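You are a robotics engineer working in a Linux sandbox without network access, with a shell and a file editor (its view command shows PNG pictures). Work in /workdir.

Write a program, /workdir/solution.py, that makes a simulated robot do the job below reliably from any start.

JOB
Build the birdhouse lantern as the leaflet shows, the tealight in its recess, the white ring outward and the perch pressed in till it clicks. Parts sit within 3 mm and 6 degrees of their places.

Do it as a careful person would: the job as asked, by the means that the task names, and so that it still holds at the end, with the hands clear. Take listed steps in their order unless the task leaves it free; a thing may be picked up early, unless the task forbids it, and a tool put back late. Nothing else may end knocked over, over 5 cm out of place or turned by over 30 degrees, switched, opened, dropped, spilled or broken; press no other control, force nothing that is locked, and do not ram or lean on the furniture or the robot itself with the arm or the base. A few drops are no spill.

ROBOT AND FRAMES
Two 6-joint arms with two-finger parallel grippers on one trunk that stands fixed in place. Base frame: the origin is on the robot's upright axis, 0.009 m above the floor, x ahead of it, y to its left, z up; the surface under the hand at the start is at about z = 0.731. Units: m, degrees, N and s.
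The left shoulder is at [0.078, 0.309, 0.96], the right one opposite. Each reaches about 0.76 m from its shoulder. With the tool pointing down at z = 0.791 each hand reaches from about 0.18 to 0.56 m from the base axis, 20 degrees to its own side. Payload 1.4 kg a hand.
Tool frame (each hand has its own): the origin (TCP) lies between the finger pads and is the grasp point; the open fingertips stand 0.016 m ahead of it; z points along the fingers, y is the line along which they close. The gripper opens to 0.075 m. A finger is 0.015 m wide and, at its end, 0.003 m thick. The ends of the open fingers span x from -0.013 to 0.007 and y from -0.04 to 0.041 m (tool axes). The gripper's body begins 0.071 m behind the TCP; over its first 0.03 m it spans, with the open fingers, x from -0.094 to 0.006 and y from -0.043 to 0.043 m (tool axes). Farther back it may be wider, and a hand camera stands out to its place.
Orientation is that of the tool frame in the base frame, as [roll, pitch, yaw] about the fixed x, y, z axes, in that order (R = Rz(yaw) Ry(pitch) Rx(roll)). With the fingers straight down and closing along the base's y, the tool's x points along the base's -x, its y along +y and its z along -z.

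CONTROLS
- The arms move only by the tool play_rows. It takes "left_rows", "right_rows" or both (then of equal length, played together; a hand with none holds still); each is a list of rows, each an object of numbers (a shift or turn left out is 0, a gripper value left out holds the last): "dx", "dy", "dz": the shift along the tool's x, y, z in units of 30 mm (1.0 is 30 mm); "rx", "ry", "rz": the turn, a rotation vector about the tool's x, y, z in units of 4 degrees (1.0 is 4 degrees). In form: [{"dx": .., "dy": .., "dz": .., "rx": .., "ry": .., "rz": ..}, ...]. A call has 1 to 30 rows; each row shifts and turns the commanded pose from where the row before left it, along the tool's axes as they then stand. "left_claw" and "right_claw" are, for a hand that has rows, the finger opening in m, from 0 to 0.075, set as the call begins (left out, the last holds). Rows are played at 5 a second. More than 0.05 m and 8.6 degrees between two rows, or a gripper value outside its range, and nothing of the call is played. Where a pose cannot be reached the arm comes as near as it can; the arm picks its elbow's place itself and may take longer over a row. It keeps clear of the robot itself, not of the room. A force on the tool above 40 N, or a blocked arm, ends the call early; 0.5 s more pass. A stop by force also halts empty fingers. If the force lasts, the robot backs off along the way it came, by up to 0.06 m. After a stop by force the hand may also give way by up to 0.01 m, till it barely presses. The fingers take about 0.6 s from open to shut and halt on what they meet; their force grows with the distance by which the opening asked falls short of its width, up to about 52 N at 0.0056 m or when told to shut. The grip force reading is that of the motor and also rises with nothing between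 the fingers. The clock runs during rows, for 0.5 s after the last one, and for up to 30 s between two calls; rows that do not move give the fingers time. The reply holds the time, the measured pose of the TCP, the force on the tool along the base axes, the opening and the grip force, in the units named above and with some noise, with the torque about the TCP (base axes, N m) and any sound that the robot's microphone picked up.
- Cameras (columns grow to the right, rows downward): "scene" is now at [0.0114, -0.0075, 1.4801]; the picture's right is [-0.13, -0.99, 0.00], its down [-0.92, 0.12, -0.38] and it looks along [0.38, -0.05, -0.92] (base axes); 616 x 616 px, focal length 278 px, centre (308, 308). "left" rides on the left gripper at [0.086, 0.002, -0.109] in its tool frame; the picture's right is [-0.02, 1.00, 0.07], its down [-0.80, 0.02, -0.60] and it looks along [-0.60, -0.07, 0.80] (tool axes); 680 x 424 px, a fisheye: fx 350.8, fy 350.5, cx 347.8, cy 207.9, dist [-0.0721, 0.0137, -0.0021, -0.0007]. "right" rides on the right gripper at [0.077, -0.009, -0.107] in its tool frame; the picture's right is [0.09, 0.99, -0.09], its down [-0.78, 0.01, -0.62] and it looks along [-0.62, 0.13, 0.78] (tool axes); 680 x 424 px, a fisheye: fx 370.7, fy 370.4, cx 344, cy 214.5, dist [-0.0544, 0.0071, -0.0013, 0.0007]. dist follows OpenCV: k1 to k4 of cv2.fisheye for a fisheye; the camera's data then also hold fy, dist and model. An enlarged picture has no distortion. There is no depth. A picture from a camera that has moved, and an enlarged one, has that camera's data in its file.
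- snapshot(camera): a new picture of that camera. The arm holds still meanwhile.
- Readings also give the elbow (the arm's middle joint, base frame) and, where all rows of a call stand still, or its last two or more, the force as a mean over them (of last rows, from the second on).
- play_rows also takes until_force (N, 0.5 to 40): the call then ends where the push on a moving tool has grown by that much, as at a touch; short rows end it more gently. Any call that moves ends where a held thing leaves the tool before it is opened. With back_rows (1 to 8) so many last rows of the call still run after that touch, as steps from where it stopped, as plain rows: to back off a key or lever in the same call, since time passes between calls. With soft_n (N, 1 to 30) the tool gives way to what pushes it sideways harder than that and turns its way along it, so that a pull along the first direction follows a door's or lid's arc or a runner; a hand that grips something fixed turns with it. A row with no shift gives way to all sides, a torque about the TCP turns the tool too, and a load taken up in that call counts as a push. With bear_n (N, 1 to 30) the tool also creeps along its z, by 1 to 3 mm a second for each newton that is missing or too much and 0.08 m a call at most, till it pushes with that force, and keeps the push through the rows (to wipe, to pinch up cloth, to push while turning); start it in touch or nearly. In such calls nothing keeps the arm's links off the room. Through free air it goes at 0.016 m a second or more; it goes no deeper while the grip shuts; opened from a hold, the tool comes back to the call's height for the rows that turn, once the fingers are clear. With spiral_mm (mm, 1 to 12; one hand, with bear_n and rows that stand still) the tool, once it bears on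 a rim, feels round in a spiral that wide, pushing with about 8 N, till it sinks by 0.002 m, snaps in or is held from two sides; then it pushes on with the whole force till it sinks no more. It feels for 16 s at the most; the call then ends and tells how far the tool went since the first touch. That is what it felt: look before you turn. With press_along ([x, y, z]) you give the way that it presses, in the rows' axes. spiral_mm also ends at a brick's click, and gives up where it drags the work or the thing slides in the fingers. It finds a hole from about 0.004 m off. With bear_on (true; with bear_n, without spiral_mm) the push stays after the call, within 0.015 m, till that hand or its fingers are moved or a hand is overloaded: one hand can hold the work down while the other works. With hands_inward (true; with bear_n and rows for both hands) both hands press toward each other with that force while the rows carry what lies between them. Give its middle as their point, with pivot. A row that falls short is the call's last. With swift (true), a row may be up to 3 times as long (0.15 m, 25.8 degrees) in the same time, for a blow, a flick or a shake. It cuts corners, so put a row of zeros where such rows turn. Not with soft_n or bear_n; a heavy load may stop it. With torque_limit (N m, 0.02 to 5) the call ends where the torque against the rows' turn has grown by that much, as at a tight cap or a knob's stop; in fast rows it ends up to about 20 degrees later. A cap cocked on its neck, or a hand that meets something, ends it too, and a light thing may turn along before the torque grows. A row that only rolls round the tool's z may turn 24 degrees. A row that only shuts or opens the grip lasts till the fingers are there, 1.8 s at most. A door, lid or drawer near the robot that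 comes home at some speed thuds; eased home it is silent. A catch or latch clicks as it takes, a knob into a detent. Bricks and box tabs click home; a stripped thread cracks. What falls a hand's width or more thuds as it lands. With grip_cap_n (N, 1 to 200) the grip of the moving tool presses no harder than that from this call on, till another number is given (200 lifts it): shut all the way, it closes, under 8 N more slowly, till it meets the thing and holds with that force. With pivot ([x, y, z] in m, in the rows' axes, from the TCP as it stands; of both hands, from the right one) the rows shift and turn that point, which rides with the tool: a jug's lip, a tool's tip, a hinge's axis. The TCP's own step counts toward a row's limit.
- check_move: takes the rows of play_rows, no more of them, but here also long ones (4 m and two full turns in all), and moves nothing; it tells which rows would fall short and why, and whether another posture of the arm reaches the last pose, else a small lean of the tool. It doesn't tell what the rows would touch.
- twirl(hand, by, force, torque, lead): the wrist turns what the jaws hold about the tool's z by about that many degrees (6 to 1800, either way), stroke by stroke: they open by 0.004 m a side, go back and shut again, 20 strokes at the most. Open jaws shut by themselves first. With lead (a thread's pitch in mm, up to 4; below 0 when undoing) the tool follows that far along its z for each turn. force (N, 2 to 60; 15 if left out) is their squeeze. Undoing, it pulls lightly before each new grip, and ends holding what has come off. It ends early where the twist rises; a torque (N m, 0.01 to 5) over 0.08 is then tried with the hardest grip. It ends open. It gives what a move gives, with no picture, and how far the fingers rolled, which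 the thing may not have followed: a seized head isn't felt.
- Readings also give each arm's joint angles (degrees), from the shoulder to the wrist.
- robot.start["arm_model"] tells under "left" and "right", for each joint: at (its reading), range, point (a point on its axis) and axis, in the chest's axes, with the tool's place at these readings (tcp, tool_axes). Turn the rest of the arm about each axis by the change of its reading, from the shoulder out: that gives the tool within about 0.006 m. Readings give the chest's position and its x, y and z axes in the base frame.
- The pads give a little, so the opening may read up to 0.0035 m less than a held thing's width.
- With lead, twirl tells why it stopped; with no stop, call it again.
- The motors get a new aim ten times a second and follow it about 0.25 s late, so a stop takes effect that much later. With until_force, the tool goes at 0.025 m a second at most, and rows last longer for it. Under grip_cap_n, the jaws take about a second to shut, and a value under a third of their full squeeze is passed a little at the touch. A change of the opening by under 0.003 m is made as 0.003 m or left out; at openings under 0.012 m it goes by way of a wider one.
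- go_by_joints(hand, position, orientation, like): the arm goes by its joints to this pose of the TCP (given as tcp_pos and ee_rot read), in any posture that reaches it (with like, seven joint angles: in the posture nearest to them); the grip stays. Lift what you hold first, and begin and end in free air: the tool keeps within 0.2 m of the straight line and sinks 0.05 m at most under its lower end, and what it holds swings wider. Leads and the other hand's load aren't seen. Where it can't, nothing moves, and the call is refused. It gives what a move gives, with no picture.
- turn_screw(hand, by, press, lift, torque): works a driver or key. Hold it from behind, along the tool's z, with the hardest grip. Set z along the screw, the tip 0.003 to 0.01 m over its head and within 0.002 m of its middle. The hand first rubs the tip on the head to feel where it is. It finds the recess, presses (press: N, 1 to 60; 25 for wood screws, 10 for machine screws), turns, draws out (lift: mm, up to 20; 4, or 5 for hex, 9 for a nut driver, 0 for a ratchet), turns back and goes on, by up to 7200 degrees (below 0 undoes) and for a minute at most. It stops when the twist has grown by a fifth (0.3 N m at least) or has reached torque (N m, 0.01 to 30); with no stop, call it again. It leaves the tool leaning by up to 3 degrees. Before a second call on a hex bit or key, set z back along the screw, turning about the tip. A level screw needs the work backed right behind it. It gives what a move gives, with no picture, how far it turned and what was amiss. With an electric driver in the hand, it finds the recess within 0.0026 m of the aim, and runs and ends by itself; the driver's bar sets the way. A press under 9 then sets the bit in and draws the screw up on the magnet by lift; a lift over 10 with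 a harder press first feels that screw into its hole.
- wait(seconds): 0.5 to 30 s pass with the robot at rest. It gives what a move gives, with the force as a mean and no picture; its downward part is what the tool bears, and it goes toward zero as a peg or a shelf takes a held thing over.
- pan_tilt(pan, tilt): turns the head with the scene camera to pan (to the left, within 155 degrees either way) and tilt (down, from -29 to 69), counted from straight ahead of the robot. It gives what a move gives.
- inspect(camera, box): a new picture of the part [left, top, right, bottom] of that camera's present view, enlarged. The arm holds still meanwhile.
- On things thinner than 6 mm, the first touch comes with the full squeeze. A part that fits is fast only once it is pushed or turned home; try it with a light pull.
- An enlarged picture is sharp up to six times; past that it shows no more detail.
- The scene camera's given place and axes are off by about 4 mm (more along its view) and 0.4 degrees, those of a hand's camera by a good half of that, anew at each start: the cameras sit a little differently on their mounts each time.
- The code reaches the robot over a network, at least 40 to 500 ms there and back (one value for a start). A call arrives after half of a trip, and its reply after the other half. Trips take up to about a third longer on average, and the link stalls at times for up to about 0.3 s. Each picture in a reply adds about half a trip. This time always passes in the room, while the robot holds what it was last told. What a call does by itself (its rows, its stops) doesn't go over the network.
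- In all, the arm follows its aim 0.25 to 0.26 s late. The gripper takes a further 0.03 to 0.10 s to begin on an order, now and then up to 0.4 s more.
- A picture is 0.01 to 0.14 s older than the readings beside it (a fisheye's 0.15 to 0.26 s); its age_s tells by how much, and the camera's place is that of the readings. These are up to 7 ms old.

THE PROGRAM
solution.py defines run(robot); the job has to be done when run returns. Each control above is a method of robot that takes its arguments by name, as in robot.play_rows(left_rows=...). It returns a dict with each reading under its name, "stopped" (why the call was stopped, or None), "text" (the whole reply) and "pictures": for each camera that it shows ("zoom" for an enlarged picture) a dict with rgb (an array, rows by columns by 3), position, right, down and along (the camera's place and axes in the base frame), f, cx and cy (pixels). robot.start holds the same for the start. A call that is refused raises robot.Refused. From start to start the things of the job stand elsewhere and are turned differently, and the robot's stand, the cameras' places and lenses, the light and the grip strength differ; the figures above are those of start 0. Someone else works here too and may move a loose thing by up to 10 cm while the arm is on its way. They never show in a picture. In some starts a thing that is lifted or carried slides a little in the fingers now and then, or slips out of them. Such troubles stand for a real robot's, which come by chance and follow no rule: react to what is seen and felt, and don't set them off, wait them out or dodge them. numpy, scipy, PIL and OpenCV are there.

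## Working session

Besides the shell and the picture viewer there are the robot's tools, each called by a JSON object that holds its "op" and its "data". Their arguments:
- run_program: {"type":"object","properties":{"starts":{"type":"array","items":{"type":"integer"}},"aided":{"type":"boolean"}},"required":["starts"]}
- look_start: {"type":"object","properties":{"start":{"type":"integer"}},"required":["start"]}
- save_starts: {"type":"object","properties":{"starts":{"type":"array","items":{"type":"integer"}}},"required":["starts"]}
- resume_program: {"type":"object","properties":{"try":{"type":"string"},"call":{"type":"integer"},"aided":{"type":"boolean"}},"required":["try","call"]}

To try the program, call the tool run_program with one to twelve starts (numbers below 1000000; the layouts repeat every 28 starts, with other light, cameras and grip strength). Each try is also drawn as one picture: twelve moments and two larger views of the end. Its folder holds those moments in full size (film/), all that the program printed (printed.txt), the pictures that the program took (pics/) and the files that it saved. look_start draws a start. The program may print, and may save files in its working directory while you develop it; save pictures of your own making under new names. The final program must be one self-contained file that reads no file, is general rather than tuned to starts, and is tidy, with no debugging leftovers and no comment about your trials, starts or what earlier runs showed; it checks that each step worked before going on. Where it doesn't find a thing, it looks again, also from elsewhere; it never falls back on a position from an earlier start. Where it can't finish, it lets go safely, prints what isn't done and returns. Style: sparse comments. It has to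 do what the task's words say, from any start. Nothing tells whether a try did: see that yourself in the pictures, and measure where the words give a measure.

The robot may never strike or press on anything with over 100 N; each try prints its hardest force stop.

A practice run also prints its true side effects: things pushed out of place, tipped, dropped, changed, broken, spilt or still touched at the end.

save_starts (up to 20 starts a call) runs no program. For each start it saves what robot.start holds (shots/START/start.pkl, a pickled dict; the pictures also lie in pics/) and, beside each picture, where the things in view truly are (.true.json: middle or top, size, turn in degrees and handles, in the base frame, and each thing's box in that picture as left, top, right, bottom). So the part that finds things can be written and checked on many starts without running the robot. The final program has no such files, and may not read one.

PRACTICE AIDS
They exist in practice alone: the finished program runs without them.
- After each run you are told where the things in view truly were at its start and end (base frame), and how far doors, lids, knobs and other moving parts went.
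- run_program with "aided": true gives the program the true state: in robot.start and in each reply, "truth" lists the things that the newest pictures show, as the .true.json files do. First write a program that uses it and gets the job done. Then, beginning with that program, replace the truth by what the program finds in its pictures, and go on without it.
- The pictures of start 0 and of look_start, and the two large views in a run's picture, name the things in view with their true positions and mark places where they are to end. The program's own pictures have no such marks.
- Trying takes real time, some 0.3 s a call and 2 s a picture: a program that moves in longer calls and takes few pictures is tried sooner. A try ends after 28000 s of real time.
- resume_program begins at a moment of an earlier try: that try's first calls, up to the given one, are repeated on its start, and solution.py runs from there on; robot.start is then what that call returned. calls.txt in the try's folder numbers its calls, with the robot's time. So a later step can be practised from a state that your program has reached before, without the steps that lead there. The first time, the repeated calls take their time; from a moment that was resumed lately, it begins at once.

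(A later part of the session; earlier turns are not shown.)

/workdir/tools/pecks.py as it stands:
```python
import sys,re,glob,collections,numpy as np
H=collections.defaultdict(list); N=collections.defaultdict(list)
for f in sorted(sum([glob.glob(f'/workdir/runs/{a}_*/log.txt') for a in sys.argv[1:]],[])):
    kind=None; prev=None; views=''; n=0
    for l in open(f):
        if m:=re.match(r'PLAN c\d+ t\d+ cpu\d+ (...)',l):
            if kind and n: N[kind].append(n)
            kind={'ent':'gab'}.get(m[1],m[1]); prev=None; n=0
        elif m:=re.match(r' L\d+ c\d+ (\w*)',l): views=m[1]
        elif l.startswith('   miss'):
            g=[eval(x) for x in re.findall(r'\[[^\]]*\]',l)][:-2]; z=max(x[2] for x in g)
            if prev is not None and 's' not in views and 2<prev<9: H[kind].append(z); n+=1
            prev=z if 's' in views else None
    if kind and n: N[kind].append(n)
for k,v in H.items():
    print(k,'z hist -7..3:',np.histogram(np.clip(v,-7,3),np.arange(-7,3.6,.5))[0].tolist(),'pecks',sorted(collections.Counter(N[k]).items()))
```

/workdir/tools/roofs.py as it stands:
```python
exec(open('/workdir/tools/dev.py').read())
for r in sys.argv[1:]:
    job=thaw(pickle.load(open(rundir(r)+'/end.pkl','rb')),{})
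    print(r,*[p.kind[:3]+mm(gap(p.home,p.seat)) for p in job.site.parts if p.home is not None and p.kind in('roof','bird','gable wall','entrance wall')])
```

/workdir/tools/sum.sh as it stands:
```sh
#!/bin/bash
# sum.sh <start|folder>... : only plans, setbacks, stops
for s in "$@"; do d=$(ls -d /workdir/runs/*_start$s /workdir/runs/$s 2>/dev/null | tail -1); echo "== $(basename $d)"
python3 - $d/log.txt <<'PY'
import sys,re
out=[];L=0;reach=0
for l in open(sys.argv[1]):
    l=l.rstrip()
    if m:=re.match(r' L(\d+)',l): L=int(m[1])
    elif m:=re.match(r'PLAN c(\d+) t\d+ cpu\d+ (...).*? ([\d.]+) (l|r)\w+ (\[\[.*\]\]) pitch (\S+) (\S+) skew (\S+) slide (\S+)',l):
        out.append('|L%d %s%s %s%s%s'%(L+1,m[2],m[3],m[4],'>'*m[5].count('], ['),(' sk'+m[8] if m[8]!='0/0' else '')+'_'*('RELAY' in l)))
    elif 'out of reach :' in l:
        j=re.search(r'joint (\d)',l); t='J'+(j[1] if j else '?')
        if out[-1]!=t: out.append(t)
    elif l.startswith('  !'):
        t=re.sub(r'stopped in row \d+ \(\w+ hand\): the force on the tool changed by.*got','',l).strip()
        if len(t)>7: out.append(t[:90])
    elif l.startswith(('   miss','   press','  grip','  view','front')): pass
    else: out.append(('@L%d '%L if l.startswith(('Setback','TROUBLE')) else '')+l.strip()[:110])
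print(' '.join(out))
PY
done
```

```bash
cd /workdir && cp -r src old/src_v6; tools/sum.sh 3 18 20 23 24 25 | sed -E 's/ \|L[0-9]+ [a-z]{3}[012]\.[0-9] [lr]//g'; python3 tools/roofs.py 3 18 20 23 24 | grep -o 'roo[^|]*' | tr '\n' ' '; python3 tools/pecks.py 041 | sed 's/z hist.*pecks//'; head -12 runs/041_start25/log.txt | cut -c1-200
```

```text
== 041_start3
|L1 tea0.3 r SHOVE c330 floor low r 0.0 (-28 28 22) shoved (-25 27 21) |L64 ent3.8 l sk-5/3 sk0/-3 !c406 left hand out of reach, : row 1 (row 1: joint 4 at its end (1 is at the shoulder); s !c408 left hand out of reach, : row 1 (row 1: joint 4 at its end (1 is at the shoulder); s !c409 left hand out of reach, : row 1 (row 1: joint 4 at its end (1 is at the shoulder); s !c410 left hand out of reach, : row 1 (row 1: joint 4 at its end (1 is at the shoulder); s @L73 Setback: the fingers missed the gable wall HUNT c420 gable wall / 87 wall rack [527.  49. 806.] lean 6  0s |L74 gab3.8 l sk0/-12 |L82 per5.9 l sk5/0 !c517 heard: snap UNDONE [] END calls 604 scale 1.009 level 0.7367
== 041_start18
|L1 tea0.2 r SHOVE c234 wall rack gab r 8.4 (-36 0 -21) shoved (-34 -1 -21) SHOVE c262 wall rack gab r 3.9 (-36 0 -21) shoved (-27 -4 -22) SHOVE c291 wall rack gab r 2.7 (-36 0 -0) shoved (-35 -2 -1) |L51 low5.4 r SHOVE c360 roof roo l 0.0 (-45 78 -25) shoved (-43 78 -24) SHOVE c386 wall rack gab r 3.8 (-78 45 -45) shoved (-76 46 -45) |L63 low6.4 l> @L62 Setback: the entrance wall faces another way |L63 low6.4 l> |L75 ent6.4 l> @L80 Setback: the entrance wall faces another way |L81 ent4.5 r> @L110 Setback: the entrance wall does not go in !c1067 heard: snap |L161 roo6.5 l> UNDONE [] END calls 1181 scale 1.028 level 0.7324
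== 041_start20
|L1 tea0.2 r |L29 pos7.9 r sk-15/0 |L37 pos9.5 l>> |L68 low5.2 r |L78 ent4.1 r sk5/3 sk0/-3 !c512 right hand out of reach, : row 1 (row 1: joint 4 at its end (1 is at the shoulder);  !c514 right hand out of reach, : row 1 (row 1: joint 4 at its end (1 is at the shoulder);  !c515 right hand out of reach, : row 1 (row 1: joint 4 at its end (1 is at the shoulder);  !c516 right hand out of reach, : row 1 (row 1: joint 4 at its end (1 is at the shoulder);  @L87 Setback: the fingers missed the gable wall HUNT c526 gable wall / 82 wall rack [ 539. -357.  801.] lean 6  0s |L88 gab3.9 r sk5/-12 |L100 per3.1 r !c654 heard: snap |L119 bir3.5 l UNDONE [] END calls 770 scale 1.039 level 0.7325
== 041_start23
|L1 tea0.2 l |L75 per3.4 l !c442 heard: snap @L85 Setback: the roof is not where it was HUNT c462 roof / 10 90 None [592. 256. 777.] lean 0  7s |L94 bir9.1 r>> UNDONE [] END calls 576 scale 0.988 level 0.7392
== 041_start24
|L1 tea0.6 r SHOVE c86 post rack pos l 2.0 (-31 18 0) shoved (-30 17 3) sk5/0 |L43 pos7.8 l>> |L93 gab4.3 r |L101 per3.1 r !c663 heard: snap |L112 roo6.5 l> |L123 bir6.4 l> UNDONE [] END calls 785 scale 0.973 level 0.7401
== 041_start25
|L1 tea0.2 r @L1 Setback: the tealight is not where it was !c33 left hand out of reach, : row 12 (row 12: joint 4 at its end (1 is at the shoulder);  !c36 left hand out of reach, : row 2 (row 2: joint 4 at its end (1 is at the shoulder); sh !c39 left hand out of reach, : row 4 (row 4: joint 4 at its end (1 is at the shoulder); sh !c44 right hand out of reach, : row 12 (row 12: joint 4 at its end (1 is at the shoulder); !c47 right hand out of reach, : row 3 (row 3: joint 4 at its end (1 is at the shoulder); s !c50 right hand out of reach, : row 5 (row 5: joint 4 at its end (1 is at the shoulder); s HUNT c52 tealight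 / 9 64 65 37 28 40 27 / 0 26 34 39 / 0 25 42 40 47 43 33 / 0 32 36 38 36 / 0 30 31 40 43 44  @L1 Setback: there is no way to take the tealight to its place @L1 Setback: there is no way to take the tealight to its place @L1 Setback: there is no way to take the tealight to its place @L1 TROUBLE there is no way to take the tealight to its place UNDONE ['tealight', 'post', 'low wall', 'entrance wall', 'gable wall', 'perch', 'roof', 'bird'] END calls 72 scale 1.064 level 0.7400
roo[2.2 0.2 0.2  roo[1.2 1.5 -0.0  roo[-0.1 1.0 -0.1  roo[-0.2 0.2 -0.2  roo[1.0 0.7 -0.3  tea  [(1, 3), (2, 1), (3, 1)]
pos  [(1, 14), (2, 3), (3, 3)]
low  [(1, 7), (2, 1), (3, 1), (4, 1)]
gab  [(1, 6), (3, 2), (5, 1), (9, 1), (10, 1)]
per  [(1, 4), (2, 1)]
roo  [(1, 5)]
bir  [(1, 5)]
PLAN c17 t126 cpu37 tealight 0.2 right [[0.0, 0.0, 14.0]] pitch -10 -10 skew 0/0 slide 0.0015 [0. 0.] 
  view dropped scene
  view dropped right
 L1 c23 sr  tea[0.0 0.0 0.0 | 0.0 0.0 0.0]
Setback: the tealight is not where it was
  !c33 left hand out of reach, : row 12 (row 12: joint 4 at its end (1 is at the shoulder); short by 0.029 m and 4.0 degrees)
  !c36 left hand out of reach, : row 2 (row 2: joint 4 at its end (1 is at the shoulder); short by 0.01 m and 1.0 degrees)
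  !c39 left hand out of reach, : row 4 (row 4: joint 4 at its end (1 is at the shoulder); short by 0.039 m and 5.0 degrees)
  !c44 right hand out of reach, : row 12 (row 12: joint 4 at its end (1 is at the shoulder); short by 0.01 m and 1.0 degrees)
  !c47 right hand out of reach, : row 3 (row 3: joint 4 at its end (1 is at the shoulder); short by 0.025 m and 3.0 degrees)
  !c50 right hand out of reach, : row 5 (row 5: joint 4 at its end (1 is at the shoulder); short by 0.01 m and 1.0 degrees)
HUNT c52 tealight / 9 64 65 37 28 40 27 / 0 26 34 39 / 0 25 42 40 47 43 33 / 0 32 36 38 36 / 0 30 31 40 43 44 / 0 37 41 28 / 0 39 56 46 47 / 17 61 68 46 39 37 35 32 / 17 64 70 38 39 40 39 37 32 / 18 6
```

```bash
cd /workdir && grep HUNT runs/041_start25/log.txt | cut -c190-; grep -E 'SHOVE|shoved|PLAN|Setb' runs/041_start18/log.txt | sed -n '16,40p' | cut -c1-150; sed -n 140,150p src/a_core.py; sed -n '/^def joint_room/,/^$/p' src/a_core.py; grep -A12 'PLAN.*gable' runs/041_start3/log.txt | head -12 | cut -c1-190; cat tools/dev.py | grep '^def '
```

```text
7 32 / 18 62 69 40 25 41 28 34 -6 / 19 60 68 39 23 37 37 / 10 64 72 None [ 558. -475.  751.] lean 178 askew 451s
shoved (-76 46 -45)
PLAN c415 t1430 cpu570 low wall 6.4 left [[-14.0, 0.0, 74.0], [14.0, 0.0, 74.0]] pitch 60 50 skew 0/0 slide 0.01 [51.  0.] 
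Setback: the entrance wall faces another way
PLAN c422 t1478 cpu594 low wall 6.4 left [[-14.0, 0.0, 74.0], [14.0, 0.0, 74.0]] pitch 60 50 skew 0/0 slide 0.01 [51.  0.] 
PLAN c481 t1600 cpu606 entrance wall 6.4 left [[32.0, 0.0, 93.0], [0.0, 0.0, 109.0]] pitch 50 60 skew 0/0 slide 0 [ 0. 43.] 
Setback: the entrance wall faces another way
PLAN c512 t1660 cpu608 entrance wall 4.5 right [[2.0, -0.0, 104.0], [-32.0, 0.0, 93.0]] pitch 61 50 skew 0/0 slide 0 [ 0. 43.] 
Setback: the entrance wall does not go in
PLAN c727 t2101 cpu626 entrance wall 1.7 left [[-31.0, -1.0, 92.0]] pitch 22 49 skew 0/0 slide 0 [ 0. 43.] 
PLAN c844 t2369 cpu637 gable wall 0.2 left [[0.0, 0.0, 109.0]] pitch 50 50 skew 0/0 slide 0 [  0. -43.] 
PLAN c1020 t2749 cpu651 perch 2.8 right [[-33.0, 0.0, 0.0]] pitch 40 40 skew 0/0 slide 0 [ 0. -2.] 
PLAN c1073 t2838 cpu657 roof 6.5 left [[0.0, 39.0, 71.0], [0.0, 0.0, 71.0]] pitch -40 40 skew 0/0 slide 0.002 [0. 0.] 
PLAN c1128 t2928 cpu662 bird 1.1 left [[3.0, 0.0, 30.0]] pitch 40 40 skew 0/0 slide 0.001 [0. 0.] 
UPPER_ARM, FOREARM, FOREARM_BEND = 0.264, np.hypot(0.245, 0.06), np.arctan2(0.245, 0.06)
SHOULDER_OUT, WRIST_LINK = 0.02, 0.074
WRIST_TO_TCP = np.array([0.044, 0, 0.1663])
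JOINT_LOW = np.array([-100, -88, -88, -178, -88, -118]) * DEG
JOINT_HIGH = np.array([100, 118, 85, -2, 88, 118]) * DEG
JOINT_STIFFNESS = np.array([280, 280, 200, 12, 12, 10])


def arm_base(hand):
    return np.array([0.06, 0.3 * SIDE[hand], 0.96])

def joint_room(hand, T):
    """How far the poses T are inside the arm's range, as an angle; below 0 where out of reach."""
    q, slack = joints_of(hand, T)
    room = np.minimum(q - JOINT_LOW, JOINT_HIGH - q).min(-1)
    return np.minimum(room, (slack - 0.002) * 8)

PLAN c400 t1073 cpu255 gable wall 1.8 left [[-16.0, 0.0, 99.0]] pitch 30 30 skew 0/-3 slide 0 [ 0. 42.] 
 L72 c405 sl walR83 gab85 l[-3.0 -2.0 -1.9 | 0.0 0.6 -0.2] gab[0.3 0.5 0.2 | 8.5 -0.1 0.3]
  !c406 left hand out of reach, : row 1 (row 1: joint 4 at its end (1 is at the shoulder); short by 0.007 m and 2.0 degrees)
 L73 c407 l gab66
  !c408 left hand out of reach, : row 1 (row 1: joint 4 at its end (1 is at the shoulder); short by 0.007 m and 1.0 degrees)
  !c409 left hand out of reach, : row 1 (row 1: joint 4 at its end (1 is at the shoulder); short by 0.014 m and 3.0 degrees)
  !c410 left hand out of reach, : row 1 (row 1: joint 4 at its end (1 is at the shoulder); short by 0.013 m and 2.0 degrees)
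  grip c411 0.0 mm 39.8 N
Setback: the fingers missed the gable wall
HUNT c420 gable wall / 87 wall rack [527.  49. 806.] lean 6  0s
PLAN c420 t1100 cpu259 gable wall 3.8 left [[16.0, 0.0, 99.0]] pitch 20 20 skew 0/-12 slide 0 [ 0. 42.] 
 L74 c425 sl walR81 gab73 gab[-0.1 -0.2 -0.1 | -0.1 -0.0 -0.3]
def tool_of(r,h):
def loadpic(path):
def rectify(view,T,xr,yr,ppm=5,scale=1.0,grid=10):
def overlay(view,parts,blockers=(),zoom=2,crop=False,pad=20,size=None,col=(255,0,255)):
def mm(g): return '[%5.1f %5.1f %5.1f mm %5.2f %5.2f %5.2f d]'%(*(g[:3]*1000),*(g[3:6]/DEG))
def truth_parts(s):
def shapefit(make,free,items,iters=(2,1.5,1,.7,.5,.3,.3),minsup=0.4,par=None):
def rundir(r): return sorted(glob.glob('/workdir/runs/'+(r if 'start' in r else '*_start'+r)))[-1]
def load_look(r,n): return thaw(pickle.load(open(rundir(r)+'/look%03d.pkl'%int(n),'rb')),{})
def load_survey(f,level=None):
def look_items(run,ns,kinds,joint=False,least=0.15):
```

```bash
cd /workdir && wc -l src/*.py && cat src/a_core.py src/b_shape.py src/c_kit.py
```

```text
   272 src/a_core.py
   156 src/b_shape.py
    75 src/c_kit.py
   204 src/d_fit.py
   208 src/e_robot.py
   319 src/f_find.py
   221 src/g_site.py
   560 src/h_plan.py
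   560 src/i_job.py
  2575 total
"""Builds the birdhouse lantern: tealight, posts, walls, perch, roof and bird."""
import collections
import contextlib
import copy
import dataclasses
import functools
import itertools

import cv2
import numpy as np
from numpy.lib.stride_tricks import sliding_window_view
from scipy.linalg import block_diag
from scipy.spatial import Delaunay, KDTree
from scipy.spatial.transform import Rotation

HANDS = ("left", "right")
SIDE = {"left": 1.0, "right": -1.0}
X, Y, Z = np.eye(3)
DEG = np.pi / 180


class Trouble(Exception):
    """A step did not work."""


class Surprise(Trouble):
    """Things are not as planned, but it is known how they are."""


# ---------------------------------------------------------------- poses

def unit(v):
    v = np.asarray(v, float)
    return v / np.maximum(norm(v), 1e-12)[..., None]


def turn(vector):
    return Rotation.from_rotvec(np.array(vector, float)).as_matrix()


def turn_vector(R):
    return Rotation.from_matrix(np.array(R)).as_rotvec()


def pose(p=(0, 0, 0), R=np.eye(3)):
    p, R = np.asarray(p, float), np.asarray(R, float)
    T = np.zeros(np.broadcast_shapes(p.shape[:-1], R.shape[:-2]) + (4, 4))
    T[..., :3, :3], T[..., :3, 3], T[..., 3, 3] = R, p, 1
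    return T


def upright(p, yaw):
    return pose(p, turn(Z * yaw))


def inverse(T):
    R = np.swapaxes(T[..., :3, :3], -1, -2)
    return pose(-(R @ T[..., :3, 3:])[..., 0], R)


def apply(T, points):
    points = np.asarray(points, float)
    if points.ndim == 1:
        return T[..., :3, :3] @ points + T[..., :3, 3]
    return points @ np.swapaxes(T[..., :3, :3], -1, -2) + T[..., None, :3, 3]


def shifted(T, shift):
    return pose(T[..., :3, 3] + shift, T[..., :3, :3])


def nudged(T, step):
    """T shifted by step[:3] and turned about its own origin by step[3:], in base axes."""
    return pose(T[..., :3, 3] + step[..., :3], turn(step[..., 3:]) @ T[..., :3, :3])


def gap(A, B):
    """The step that takes A to B."""
    R = B[..., :3, :3] @ np.swapaxes(A[..., :3, :3], -1, -2)
    return np.concatenate([B[..., :3, 3] - A[..., :3, 3], turn_vector(R)], -1)


def yaw_of(T):
    return np.arctan2(T[1, 0], T[0, 0])


def lean_of(T):
    return np.arccos(np.clip(T[..., 2, 2], -1, 1))


def wrap(angle, period=2 * np.pi):
    return (angle + period / 2) % period - period / 2


def norm(v):
    return np.sqrt(np.einsum("...i,...i", v, v))


def grid(*axes):
    return np.stack(np.meshgrid(*axes, indexing="ij"), -1).reshape(-1, len(axes))


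class Body:
    """Something with a pose. It may ride on another body."""

    def __init__(self, seat, parent=None):
        self.seat, self.parent = seat, parent

    @property
    def T(self):
        return self.parent.T @ self.seat if self.parent else self.seat

    @property
    def origin(self):
        return self.T[:3, 3]

    @property
    def chain(self):
        return [self] + (self.parent.chain if self.parent else [])

    def put(self, T):
        self.seat = inverse(self.parent.T) @ T if self.parent else T

    def ride(self, parent):
        T, self.parent = self.T, parent
        self.put(T)

    def doubt(self, sigmas, frame=None):
        """The covariance of a step of this body, from spreads (mm, degrees) along a frame's axes."""
        frame = self.T if frame is None else frame
        M = np.kron(np.eye(2), frame[:3, :3])
        M[:3, 3:] = np.cross(frame[:3, :3].T, self.origin - frame[:3, 3]).T
        M = M * np.maximum(sigmas, 0.003) * np.repeat([0.001, DEG], 3)
        return M @ M.T


# ---------------------------------------------------------------- arm kinematics

DOWN = np.diag([-1.0, 1.0, -1.0])
UPPER_ARM, FOREARM, FOREARM_BEND = 0.264, np.hypot(0.245, 0.06), np.arctan2(0.245, 0.06)
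SHOULDER_OUT, WRIST_LINK = 0.02, 0.074
WRIST_TO_TCP = np.array([0.044, 0, 0.1663])
JOINT_LOW = np.array([-100, -88, -88, -178, -88, -118]) * DEG
JOINT_HIGH = np.array([100, 118, 85, -2, 88, 118]) * DEG
JOINT_STIFFNESS = np.array([280, 280, 200, 12, 12, 10])


def arm_base(hand):
    return np.array([0.06, 0.3 * SIDE[hand], 0.96])


def joints_of(hand, T):
    """Joint angles for tool poses T, and how far the elbow is from stretching out (m)."""
    R = T[..., :3, :3]
    w = T[..., :3, 3] - R @ WRIST_TO_TCP - arm_base(hand)
    swing = np.arctan2(w[..., 1], w[..., 0])
    c, s = np.cos(swing)[..., None], np.sin(swing)[..., None]
    M = R @ DOWN
    out, across = c * M[..., 0, :] + s * M[..., 1, :], c * M[..., 1, :] - s * M[..., 0, :]
    pitch = np.arctan2(out[..., 2], M[..., 2, 2])
    side = -np.arcsin(np.clip(across[..., 2], -1, 1))
    roll = np.arctan2(across[..., 0], across[..., 1])
    r = np.hypot(w[..., 0], w[..., 1]) + WRIST_LINK * np.sin(pitch) - SHOULDER_OUT
    h = w[..., 2] + WRIST_LINK * np.cos(pitch)
    d = np.hypot(r, h)
    bend = np.arccos(np.clip((d * d - UPPER_ARM ** 2 - FOREARM ** 2) / (2 * UPPER_ARM * FOREARM), -1, 1))
    lift = np.arctan2(r, h) - np.arctan2(FOREARM * np.sin(bend), UPPER_ARM + FOREARM * np.cos(bend))
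    elbow = bend - FOREARM_BEND
    q = np.stack([swing, lift, elbow, wrap(pitch - lift - elbow), side, roll], -1)
    return q, UPPER_ARM + FOREARM - d


def arm_points(hand, q):
    """Shoulder, elbow and both wrist joints for joint angles q."""
    out = np.stack([np.cos(q[..., 0]), np.sin(q[..., 0]), 0 * q[..., 0]], -1)
    points = [arm_base(hand) + SHOULDER_OUT * out]
    angles = (q[..., 1], q[..., 1] + q[..., 2] + FOREARM_BEND, q[..., 1:4].sum(-1) + np.pi)
    for length, a in zip((UPPER_ARM, FOREARM, WRIST_LINK), angles):
        points.append(points[-1] + length * (np.sin(a)[..., None] * out + np.cos(a)[..., None] * Z))
    return np.stack(points, -2)


def tool_at(hand, q):
    angles = np.stack([q[..., 0], q[..., 1:4].sum(-1), q[..., 4]], -1)
    R = Rotation.from_euler("ZYX", angles).as_matrix() @ turn(q[..., 5:] * Z) @ DOWN
    return pose(arm_points(hand, q)[..., 3, :] + R @ WRIST_TO_TCP, R)


def joint_axes(hand, T):
    """A point on each joint's axis and that axis, with the tool at T."""
    q = joints_of(hand, T)[0]
    shoulder, elbow, wrist, knuckle = arm_points(hand, q)
    across = turn(Z * q[0]) @ Y
    side = turn(Z * q[0]) @ turn(Y * q[1:4].sum()) @ X
    return (np.array([arm_base(hand), shoulder, elbow, wrist, knuckle, knuckle]),
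            np.array([Z, across, across, across, side, -T[:3, 2]]))


def joint_moves(hand, T):
    """The step of the tool at T for a turn of each joint."""
    points, axes = joint_axes(hand, T)
    return np.c_[np.cross(axes, T[:3, 3] - points), axes]


def lead_for(hand, T, force):
    """The step by which the command has to lead the tool at T for it to push with that force."""
    moves = joint_moves(hand, T)
    return (moves[:, :3] @ force / JOINT_STIFFNESS) @ moves


def joint_room(hand, T):
    """How far the poses T are inside the arm's range, as an angle; below 0 where out of reach."""
    q, slack = joints_of(hand, T)
    room = np.minimum(q - JOINT_LOW, JOINT_HIGH - q).min(-1)
    return np.minimum(room, (slack - 0.002) * 8)


# ---------------------------------------------------------------- cameras

OPPONENT = np.array([[0.33, 0.34, 0.33], [0.9, -0.9, 0], [0.45, 0.45, -0.9]], np.float32).T


class View(Body):
    """A picture with its lens and the pose of its camera."""

    def __init__(self, rgb, seat, f, centre, dist=None, parent=None):
        super().__init__(seat, parent)
        self.rgb, self.f, self.centre, self.dist = rgb, np.ones(2) * f, np.asarray(centre, float), dist
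        self.size = np.array(rgb.shape[1::-1])
        self.colours = cv2.GaussianBlur(rgb.astype(np.float32), (0, 0), 0.6) @ OPPONENT

    @classmethod
    def of(cls, picture):
        axes = np.column_stack([picture["right"], picture["down"], picture["along"]])
        return cls(np.ascontiguousarray(picture["rgb"], np.uint8), pose(picture["position"], turn(turn_vector(axes))),
                   (picture["f"], picture.get("fy", picture["f"])), (picture["cx"] - 0.5, picture["cy"] - 0.5),
                   picture["dist"] if picture.get("model") == "fisheye" else None)

    def shrunk(self, factor):
        rgb = cv2.resize(self.rgb, None, fx=factor, fy=factor, interpolation=cv2.INTER_AREA)
        return View(rgb, np.eye(4), self.f * factor, (self.centre + 0.5) * factor - 0.5, self.dist, self)

    def project(self, points):
        local = apply(inverse(self.T), points)
        flat = local[..., :2] / np.maximum(local[..., 2:], 1e-4)
        if self.dist is not None:
            r = np.maximum(norm(flat), 1e-9)
            a = np.arctan(r)
            flat = flat * (a * np.polyval([*self.dist[::-1], 1], a * a) / r)[..., None]
        return flat * self.f + self.centre

    def rays(self, uv):
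        flat = (np.asarray(uv, float) - self.centre) / self.f
        if self.dist is not None:
            a = r = np.maximum(norm(flat), 1e-9)
            for _ in range(8):
                a = r / np.polyval([*self.dist[::-1], 1], a * a)
            flat = flat * (np.tan(np.minimum(a, 1.5)) / r)[..., None]
        return unit(np.concatenate([flat, np.ones_like(flat[..., :1])], -1)) @ self.T[:3, :3].T

    def on_level(self, uv, z):
        rays = self.rays(uv)
        return self.origin + rays * ((z - self.origin[2]) / rays[..., 2])[..., None]

    def sees(self, points, margin=0):
        uv = self.project(points)
        ahead = unit(points - self.origin) @ self.T[:3, 2] > 0.55
        return np.all((uv >= margin) & (uv <= self.size - 1 - margin), -1) & ahead

    def density(self, point):
        """Pixels to the metre at that point."""
        return self.f[0] / norm(point - self.origin)


# ---------------------------------------------------------------- solids

def oblong(a, b, radius=0.0, centre=(0, 0)):
    signs = np.array([(1, 1), (-1, 1), (-1, -1), (1, -1)])
    arc = np.linspace(0, np.pi / 2, 5 if radius else 1)
    return np.array([sign * (np.array([a, b]) / 2 - radius) + centre
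                     + radius * np.array([np.cos(t + k * np.pi / 2), np.sin(t + k * np.pi / 2)])
                     for k, sign in enumerate(signs) for t in arc])


def ring(diameter, centre=(0, 0), sides=24):
    t = np.arange(sides) * 2 * np.pi / sides
    return np.c_[np.cos(t), np.sin(t)] * diameter / 2 + centre


class Prism:
    """An outline (mm, anticlockwise) drawn out from low to high along the third of its axes."""

    def __init__(self, outline, low, high, colour=None, axes=np.eye(3)):
        self.outline, self.axes, self.colour = np.asarray(outline, float) / 1000, np.asarray(axes, float), colour
        self.low = np.r_[self.outline.min(0), low / 1000]
        self.high = np.r_[self.outline.max(0), high / 1000]
        self.cell = max((self.high - self.low)[:2].max() / 700, 5e-5)
        cells = (self.outline - self.low[:2]) / self.cell + 2
        mask = np.zeros(np.ceil(cells.max(0)[::-1] + 3).astype(int), np.uint8)
        cv2.fillPoly(mask, [np.round(cells * 16).astype(np.int32)], 1, shift=4)
        inner, outer = (cv2.distanceTransform(m, cv2.DIST_L2, 5) for m in (mask, 1 - mask))
        self.field = np.where(mask, 1 - inner, outer) * self.cell

    def distance(self, points):
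        p = points @ self.axes.T
        near = np.clip(p[..., :2], self.low[:2], self.high[:2])
        i = ((near - self.low[:2]) / self.cell + 2.5).astype(int)
        flat, beyond = self.field[i[..., 1], i[..., 0]], norm(p[..., :2] - near)
        flat = np.where(beyond > 0, np.hypot(np.maximum(flat, 0), beyond), flat)
        along = np.maximum(self.low[2] - p[..., 2], p[..., 2] - self.high[2])
        return np.minimum(np.maximum(flat, along), 0) + np.hypot(np.maximum(flat, 0), np.maximum(along, 0))

    def chords(self, start, step):
        """Where the lines start + t * step enter and leave the prism's box, for t in 0..1."""
        o, d = start @ self.axes.T, step @ self.axes.T
        d = np.where(abs(d) < 1e-9, 1e-9, d)
        a, b = (self.low - o) / d, (self.high - o) / d
        return np.maximum(np.minimum(a, b).max(-1), 0), np.minimum(np.maximum(a, b).min(-1), 1)

    def edges(self, hollow=False, piece=0.005):
        """Short pieces of the edges: middle, half length as a vector, and both faces' normals."""
        corners = np.c_[self.outline, np.zeros(len(self.outline))]
        sides = np.roll(corners, -1, 0) - corners
        normals = unit(np.cross(sides, Z)) * (-1 if hollow else 1)
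        lines = []
        for k, (p, side, n) in enumerate(zip(corners, sides, normals)):
            lines += [(p + Z * self.low[2], side, n, -Z), (p + Z * self.high[2], side, n, Z),
                      (p + Z * self.low[2], Z * (self.high[2] - self.low[2]), n, normals[k - 1])]
        pieces = []
        for p, side, a, b in lines:
            count = max(1, round(norm(side) / piece))
            pieces += [(p + side * (k + 0.5) / count, side / count / 2, a, b) for k in range(count)]
        return np.array(pieces) @ self.axes


class Shape:
    """Prisms joined together, less those that are cut out of them."""

    def __init__(self, solids, cuts=()):
        self.solids, self.cuts = solids, cuts
        groups = [p.edges() for p in solids] + [p.edges(hollow=True) for p in cuts]
        colours = np.repeat([str(p.colour) for p in (*solids, *cuts)], [len(g) for g in groups])
        edges = np.concatenate(groups)
        keep = abs(self.distance(edges[:, 0])) < 4e-4
        self.edges, self.colours = edges[keep], colours[keep]
        ends = np.concatenate([self.edges[:, 0] + sign * self.edges[:, 1] for sign in (1, -1)])
        self.low, self.high = ends.min(0), ends.max(0)
        self.corners = np.array(list(itertools.product(*zip(self.low, self.high))))
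        self.points = ends[np.unique(np.round(ends / 0.008), axis=0, return_index=True)[1]]

    def distance(self, points):
        d = np.min([p.distance(points) for p in self.solids], 0)
        return np.max([d] + [-p.distance(points) for p in self.cuts], 0)

    def hides(self, points, eye):
        hidden = np.zeros(len(points), bool)
        for prism in self.solids:
            enter, leave = prism.chords(points, eye - points)
            k = np.flatnonzero((leave > enter) & ~hidden)
            if len(k):
                t = enter[k, None] + (leave - enter)[k, None] * np.linspace(0.02, 0.98, 14)
                probes = points[k, None] + t[..., None] * (eye - points)[k, None]
                hidden[k] = self.distance(probes).min(1) < -2.5e-4
        return hidden


class Part(Body):
    """A thing in the room. Its shape has the nominal size, which scale turns into the real one."""

    def __init__(self, kind, seat, scale=1.0, parent=None):
        super().__init__(seat, parent)
        self.kind, self.shape, self.scale = kind, SHAPES[kind], scale
        self.home, self.haunts, self.signs, self.lost, self.askew = None, [], np.zeros(3), False, False

    @property
    def held(self):
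        return isinstance(self.parent, Arm)

    def lodge(self, parent, seat, home=None):
        """Gives the part a new place. The old one is noted as a haunt, where it may turn up again."""
        if self.held:
            self.parent.load = None
        elif not self.lost:
            self.haunts.append(Body(self.seat, self.parent))
        self.parent, self.seat, self.home, self.lost, self.askew = parent, seat, home, False, False
        if self.held:
            parent.load = self

    def lose(self, fall=0.0):
        self.lodge(None, shifted(self.T, -Z * fall))
        self.lost = True

    def at(self, T):
        return Part(self.kind, T, self.scale)

    def rescale(self, factor, eye):
        """Changes size and distance together, so that the part looks the same from eye."""
        centre = np.zeros(3) if self.parent else eye
        self.seat, self.scale = shifted(self.seat, (self.seat[:3, 3] - centre) * (factor - 1)), self.scale * factor
        if self.home is not None:
            self.home = pose(self.home[:3, 3] * factor, self.home[:3, :3])

    def place(self, local):
        return apply(self.T, np.asarray(local) * self.scale)

    def local(self, points):
        T = self.T
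        return (points - T[:3, 3]) @ (T[:3, :3] / self.scale)

    def distance(self, points, within=0.09):
        """Distances to the surface, as far as they are within that range."""
        local = self.local(points)
        near = np.all((local > self.shape.low - within) & (local < self.shape.high + within), -1)
        found = np.full(near.shape, within)
        if near.any():
            found[near] = np.minimum(self.shape.distance(local[near]) * self.scale, within)
        return found

    def hides(self, points, eye):
        return self.shape.hides(self.local(points), self.local(eye))

    @property
    def corners(self):
        return self.place(self.shape.corners)

    @property
    def middle(self):
        return self.corners.mean(0)


# ---------------------------------------------------------------- the kit, at nominal size (mm)

WALLS = ("low wall", "gable wall", "entrance wall")
SIDEWAYS, LENGTHWAYS = np.array([X, Z, -Y]), np.array([Y, Z, X])
SOCKETS = [(50, 42), (-50, 42), (-50, -42), (50, -42)]
RACK_SOCKETS = [(-80, -33), (-80, 33), (-20, -33), (-20, 33)]
RACK_SLOTS = [(-56, -32), (56, -32), (-56, 32), (56, 32)]
GABLE = [(-44, 0), (44, 0), (44, 93.1), (0, 124), (-44, 93.1)]
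POST = [(-10, -10), (10, -10), (10, -2.5), (5.4, -2.5), (5.4, 2.5), (10, 2.5), (10, 10), (2.5, 10), (2.5, 5.4),
        (-2.5, 5.4), (-2.5, 10), (-10, 10)]
SLOPES = [(-75.8, 5.6), (-75.8, 0), (0, 53.1), (75.8, 0), (75.8, 5.6), (0, 58.8)]
BIRD = [(-30.1, 39.6), (-28, 34.3), (-24.5, 27.8), (-19.5, 21.6), (-14, 17.3), (-9, 15.1), (-2.5, 14.2), (4, 14.9), (9, 16.9),
        (14, 20.6), (17.8, 25.8), (20, 32.3), (20.8, 38.3), (19.5, 42.8), (16, 46.3), (11.3, 48), (7, 46.8), (3.6, 43.3),
        (1, 38.6), (-1.5, 35.1), (-5, 33.3), (-10, 32.9), (-16, 33.9), (-22, 36.3), (-27, 39)]
WING = [(-16.3, 28), (-13, 24), (-7.5, 20.7), (-3.5, 19.7), (1.5, 21.6), (7.2, 25.8), (5, 28.2), (-1.5, 30.2), (-13, 29.3)]
FINGER_FACE = [(6.3, -58), (6.3, 12), (4.3, 14), (-1.7, 14), (-9.1, 11.5), (-27.7, -9), (-52.7, -31), (-94, -58)]
FINGER_BACK = [(3.6, -55), (23.9, -55), (6.3, -11), (2.8, 12), (0.2, 14), (0, 12)]
LEAFLET_FACE = np.array([X, [0, 0.5, 0.866], [0, -0.866, 0.5]])


def heart(height):
    t = np.linspace(2 * np.pi, 0, 28, endpoint=False)
    up = 13 * np.cos(t) - 5 * np.cos(2 * t) - 2 * np.cos(3 * t) - np.cos(4 * t)
    return np.c_[16 * np.sin(t) ** 3, up] * 1.06 + (0, height)


def board(outline, colour=None, half=2.0):
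    return Prism(outline, -half, half, colour, SIDEWAYS)


def rod(diameter, sides, low, high, colour=None):
    return Prism(ring(diameter, sides=sides), low, high, colour, LENGTHWAYS)


def finger(side):
    splay = turn(np.array([2.9, 0, -0.25]) * side * DEG)
    return Shape([Prism(FINGER_FACE, *sorted((-0.5 * side, -2.1 * side)), None, SIDEWAYS @ splay.T),
                  Prism(FINGER_BACK, *sorted((4.3 * side, 6.8 * side)), None, [side * Y, Z, side * X])])


SHAPES = {
    "floor": Shape([Prism(oblong(150, 134, 7), 0, 16, "brown")],
                   [Prism(oblong(13.3, 13.3, centre=c), 3.6, 16) for c in SOCKETS] + [Prism(ring(41), 10.5, 16)]),
    "post rack": Shape([Prism(oblong(210, 110, 6), 0, 16)],
                       [Prism(oblong(13.3, 13.3, centre=c), 3.6, 16) for c in RACK_SOCKETS]
                       + [Prism(ring(7.4, (60, 0), 12), 6, 16)]),
    "wall rack": Shape([Prism(oblong(220, 110, 6), 0, 19)], [Prism(oblong(93, 5.5, centre=c), 5, 19) for c in RACK_SLOTS]),
    "tealight": Shape([Prism(ring(38), 0, 18.6, "white"), Prism(ring(8, sides=12), 21, 29, "yellow"),
                       Prism(ring(2.5, sides=6), 33, 36)]),
    "post": Shape([Prism(POST, 0, 80), Prism(oblong(11.6, 11.6), -11, 0)]),
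    "low wall": Shape([board(oblong(72.4, 80, centre=(0, 40)), "teal")], [board(heart(48))]),
    "gable wall": Shape([board(GABLE, "green")], [board(heart(68))]),
    "entrance wall": Shape([board(GABLE, "yellow")], [board(ring(28.4, (0, 72))), board(ring(6.2, (0, 40), 12))]),
    "perch": Shape([rod(5.45, 12, 0, 6.3), rod(3.6, 12, 6.3, 7.3), rod(16.3, 6, -3.5, -0.55, "red"), rod(15.2, 6, -4.1, 0, "red"),
                    rod(8.2, 12, -24, -4.1), rod(16.15, 6, -39.6, -24.6, "red"), rod(14.9, 6, -40.2, -24, "red")]),
    "roof": Shape([board(SLOPES, "red", 61.8), Prism(oblong(16, 125.8), 53.8, 74.2, "white")],
                  [Prism(ring(7, sides=12), 62, 74.2)]),
    "bird": Shape([board(BIRD, "blue", 6.3), board(WING, None, 6.6), board([(20, 36), (26.3, 38.2), (20, 40.6)], None, 2.5),
                   Prism(ring(6, sides=12), 0, 11), Prism(ring(13, sides=12), 11, 16)]),
    "leaflet": Shape([Prism(oblong(440, 322, centre=(0, 161)), -3, 0, "white", LEAFLET_FACE)],
                     [Prism(oblong(420, 139, centre=(0, up)), -0.5, 0, None, LEAFLET_FACE) for up in (80, 219)]),
    "plate": Shape([Prism(oblong(300, 820), 810, 893), Prism(oblong(80, 80, centre=(-30, 0)), 893, 1400)]),
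    "finger": finger(1),
    "thumb": finger(-1),
    "palm": Shape([Prism(oblong(100, 90, centre=(-44, 0)), -88, -57), Prism(ring(60, (-44, 0), 12), -195, -88),
                   Prism(oblong(30, 36, centre=(-80, 0)), -112, -88), Prism(oblong(90, 18, centre=(30, 0)), -128, -112),
                   Prism(oblong(36, 44, centre=(96, 0)), -144, -112)]),
}
SYMMETRY = {"floor": 180, "roof": 180, "gable wall": 180, "low wall": 180, "post rack": 180, "tealight": 15}


def spot(x, y, z, yaw, scale):
    return upright(np.array([x, y, z]) * scale / 1000, yaw * DEG)
```

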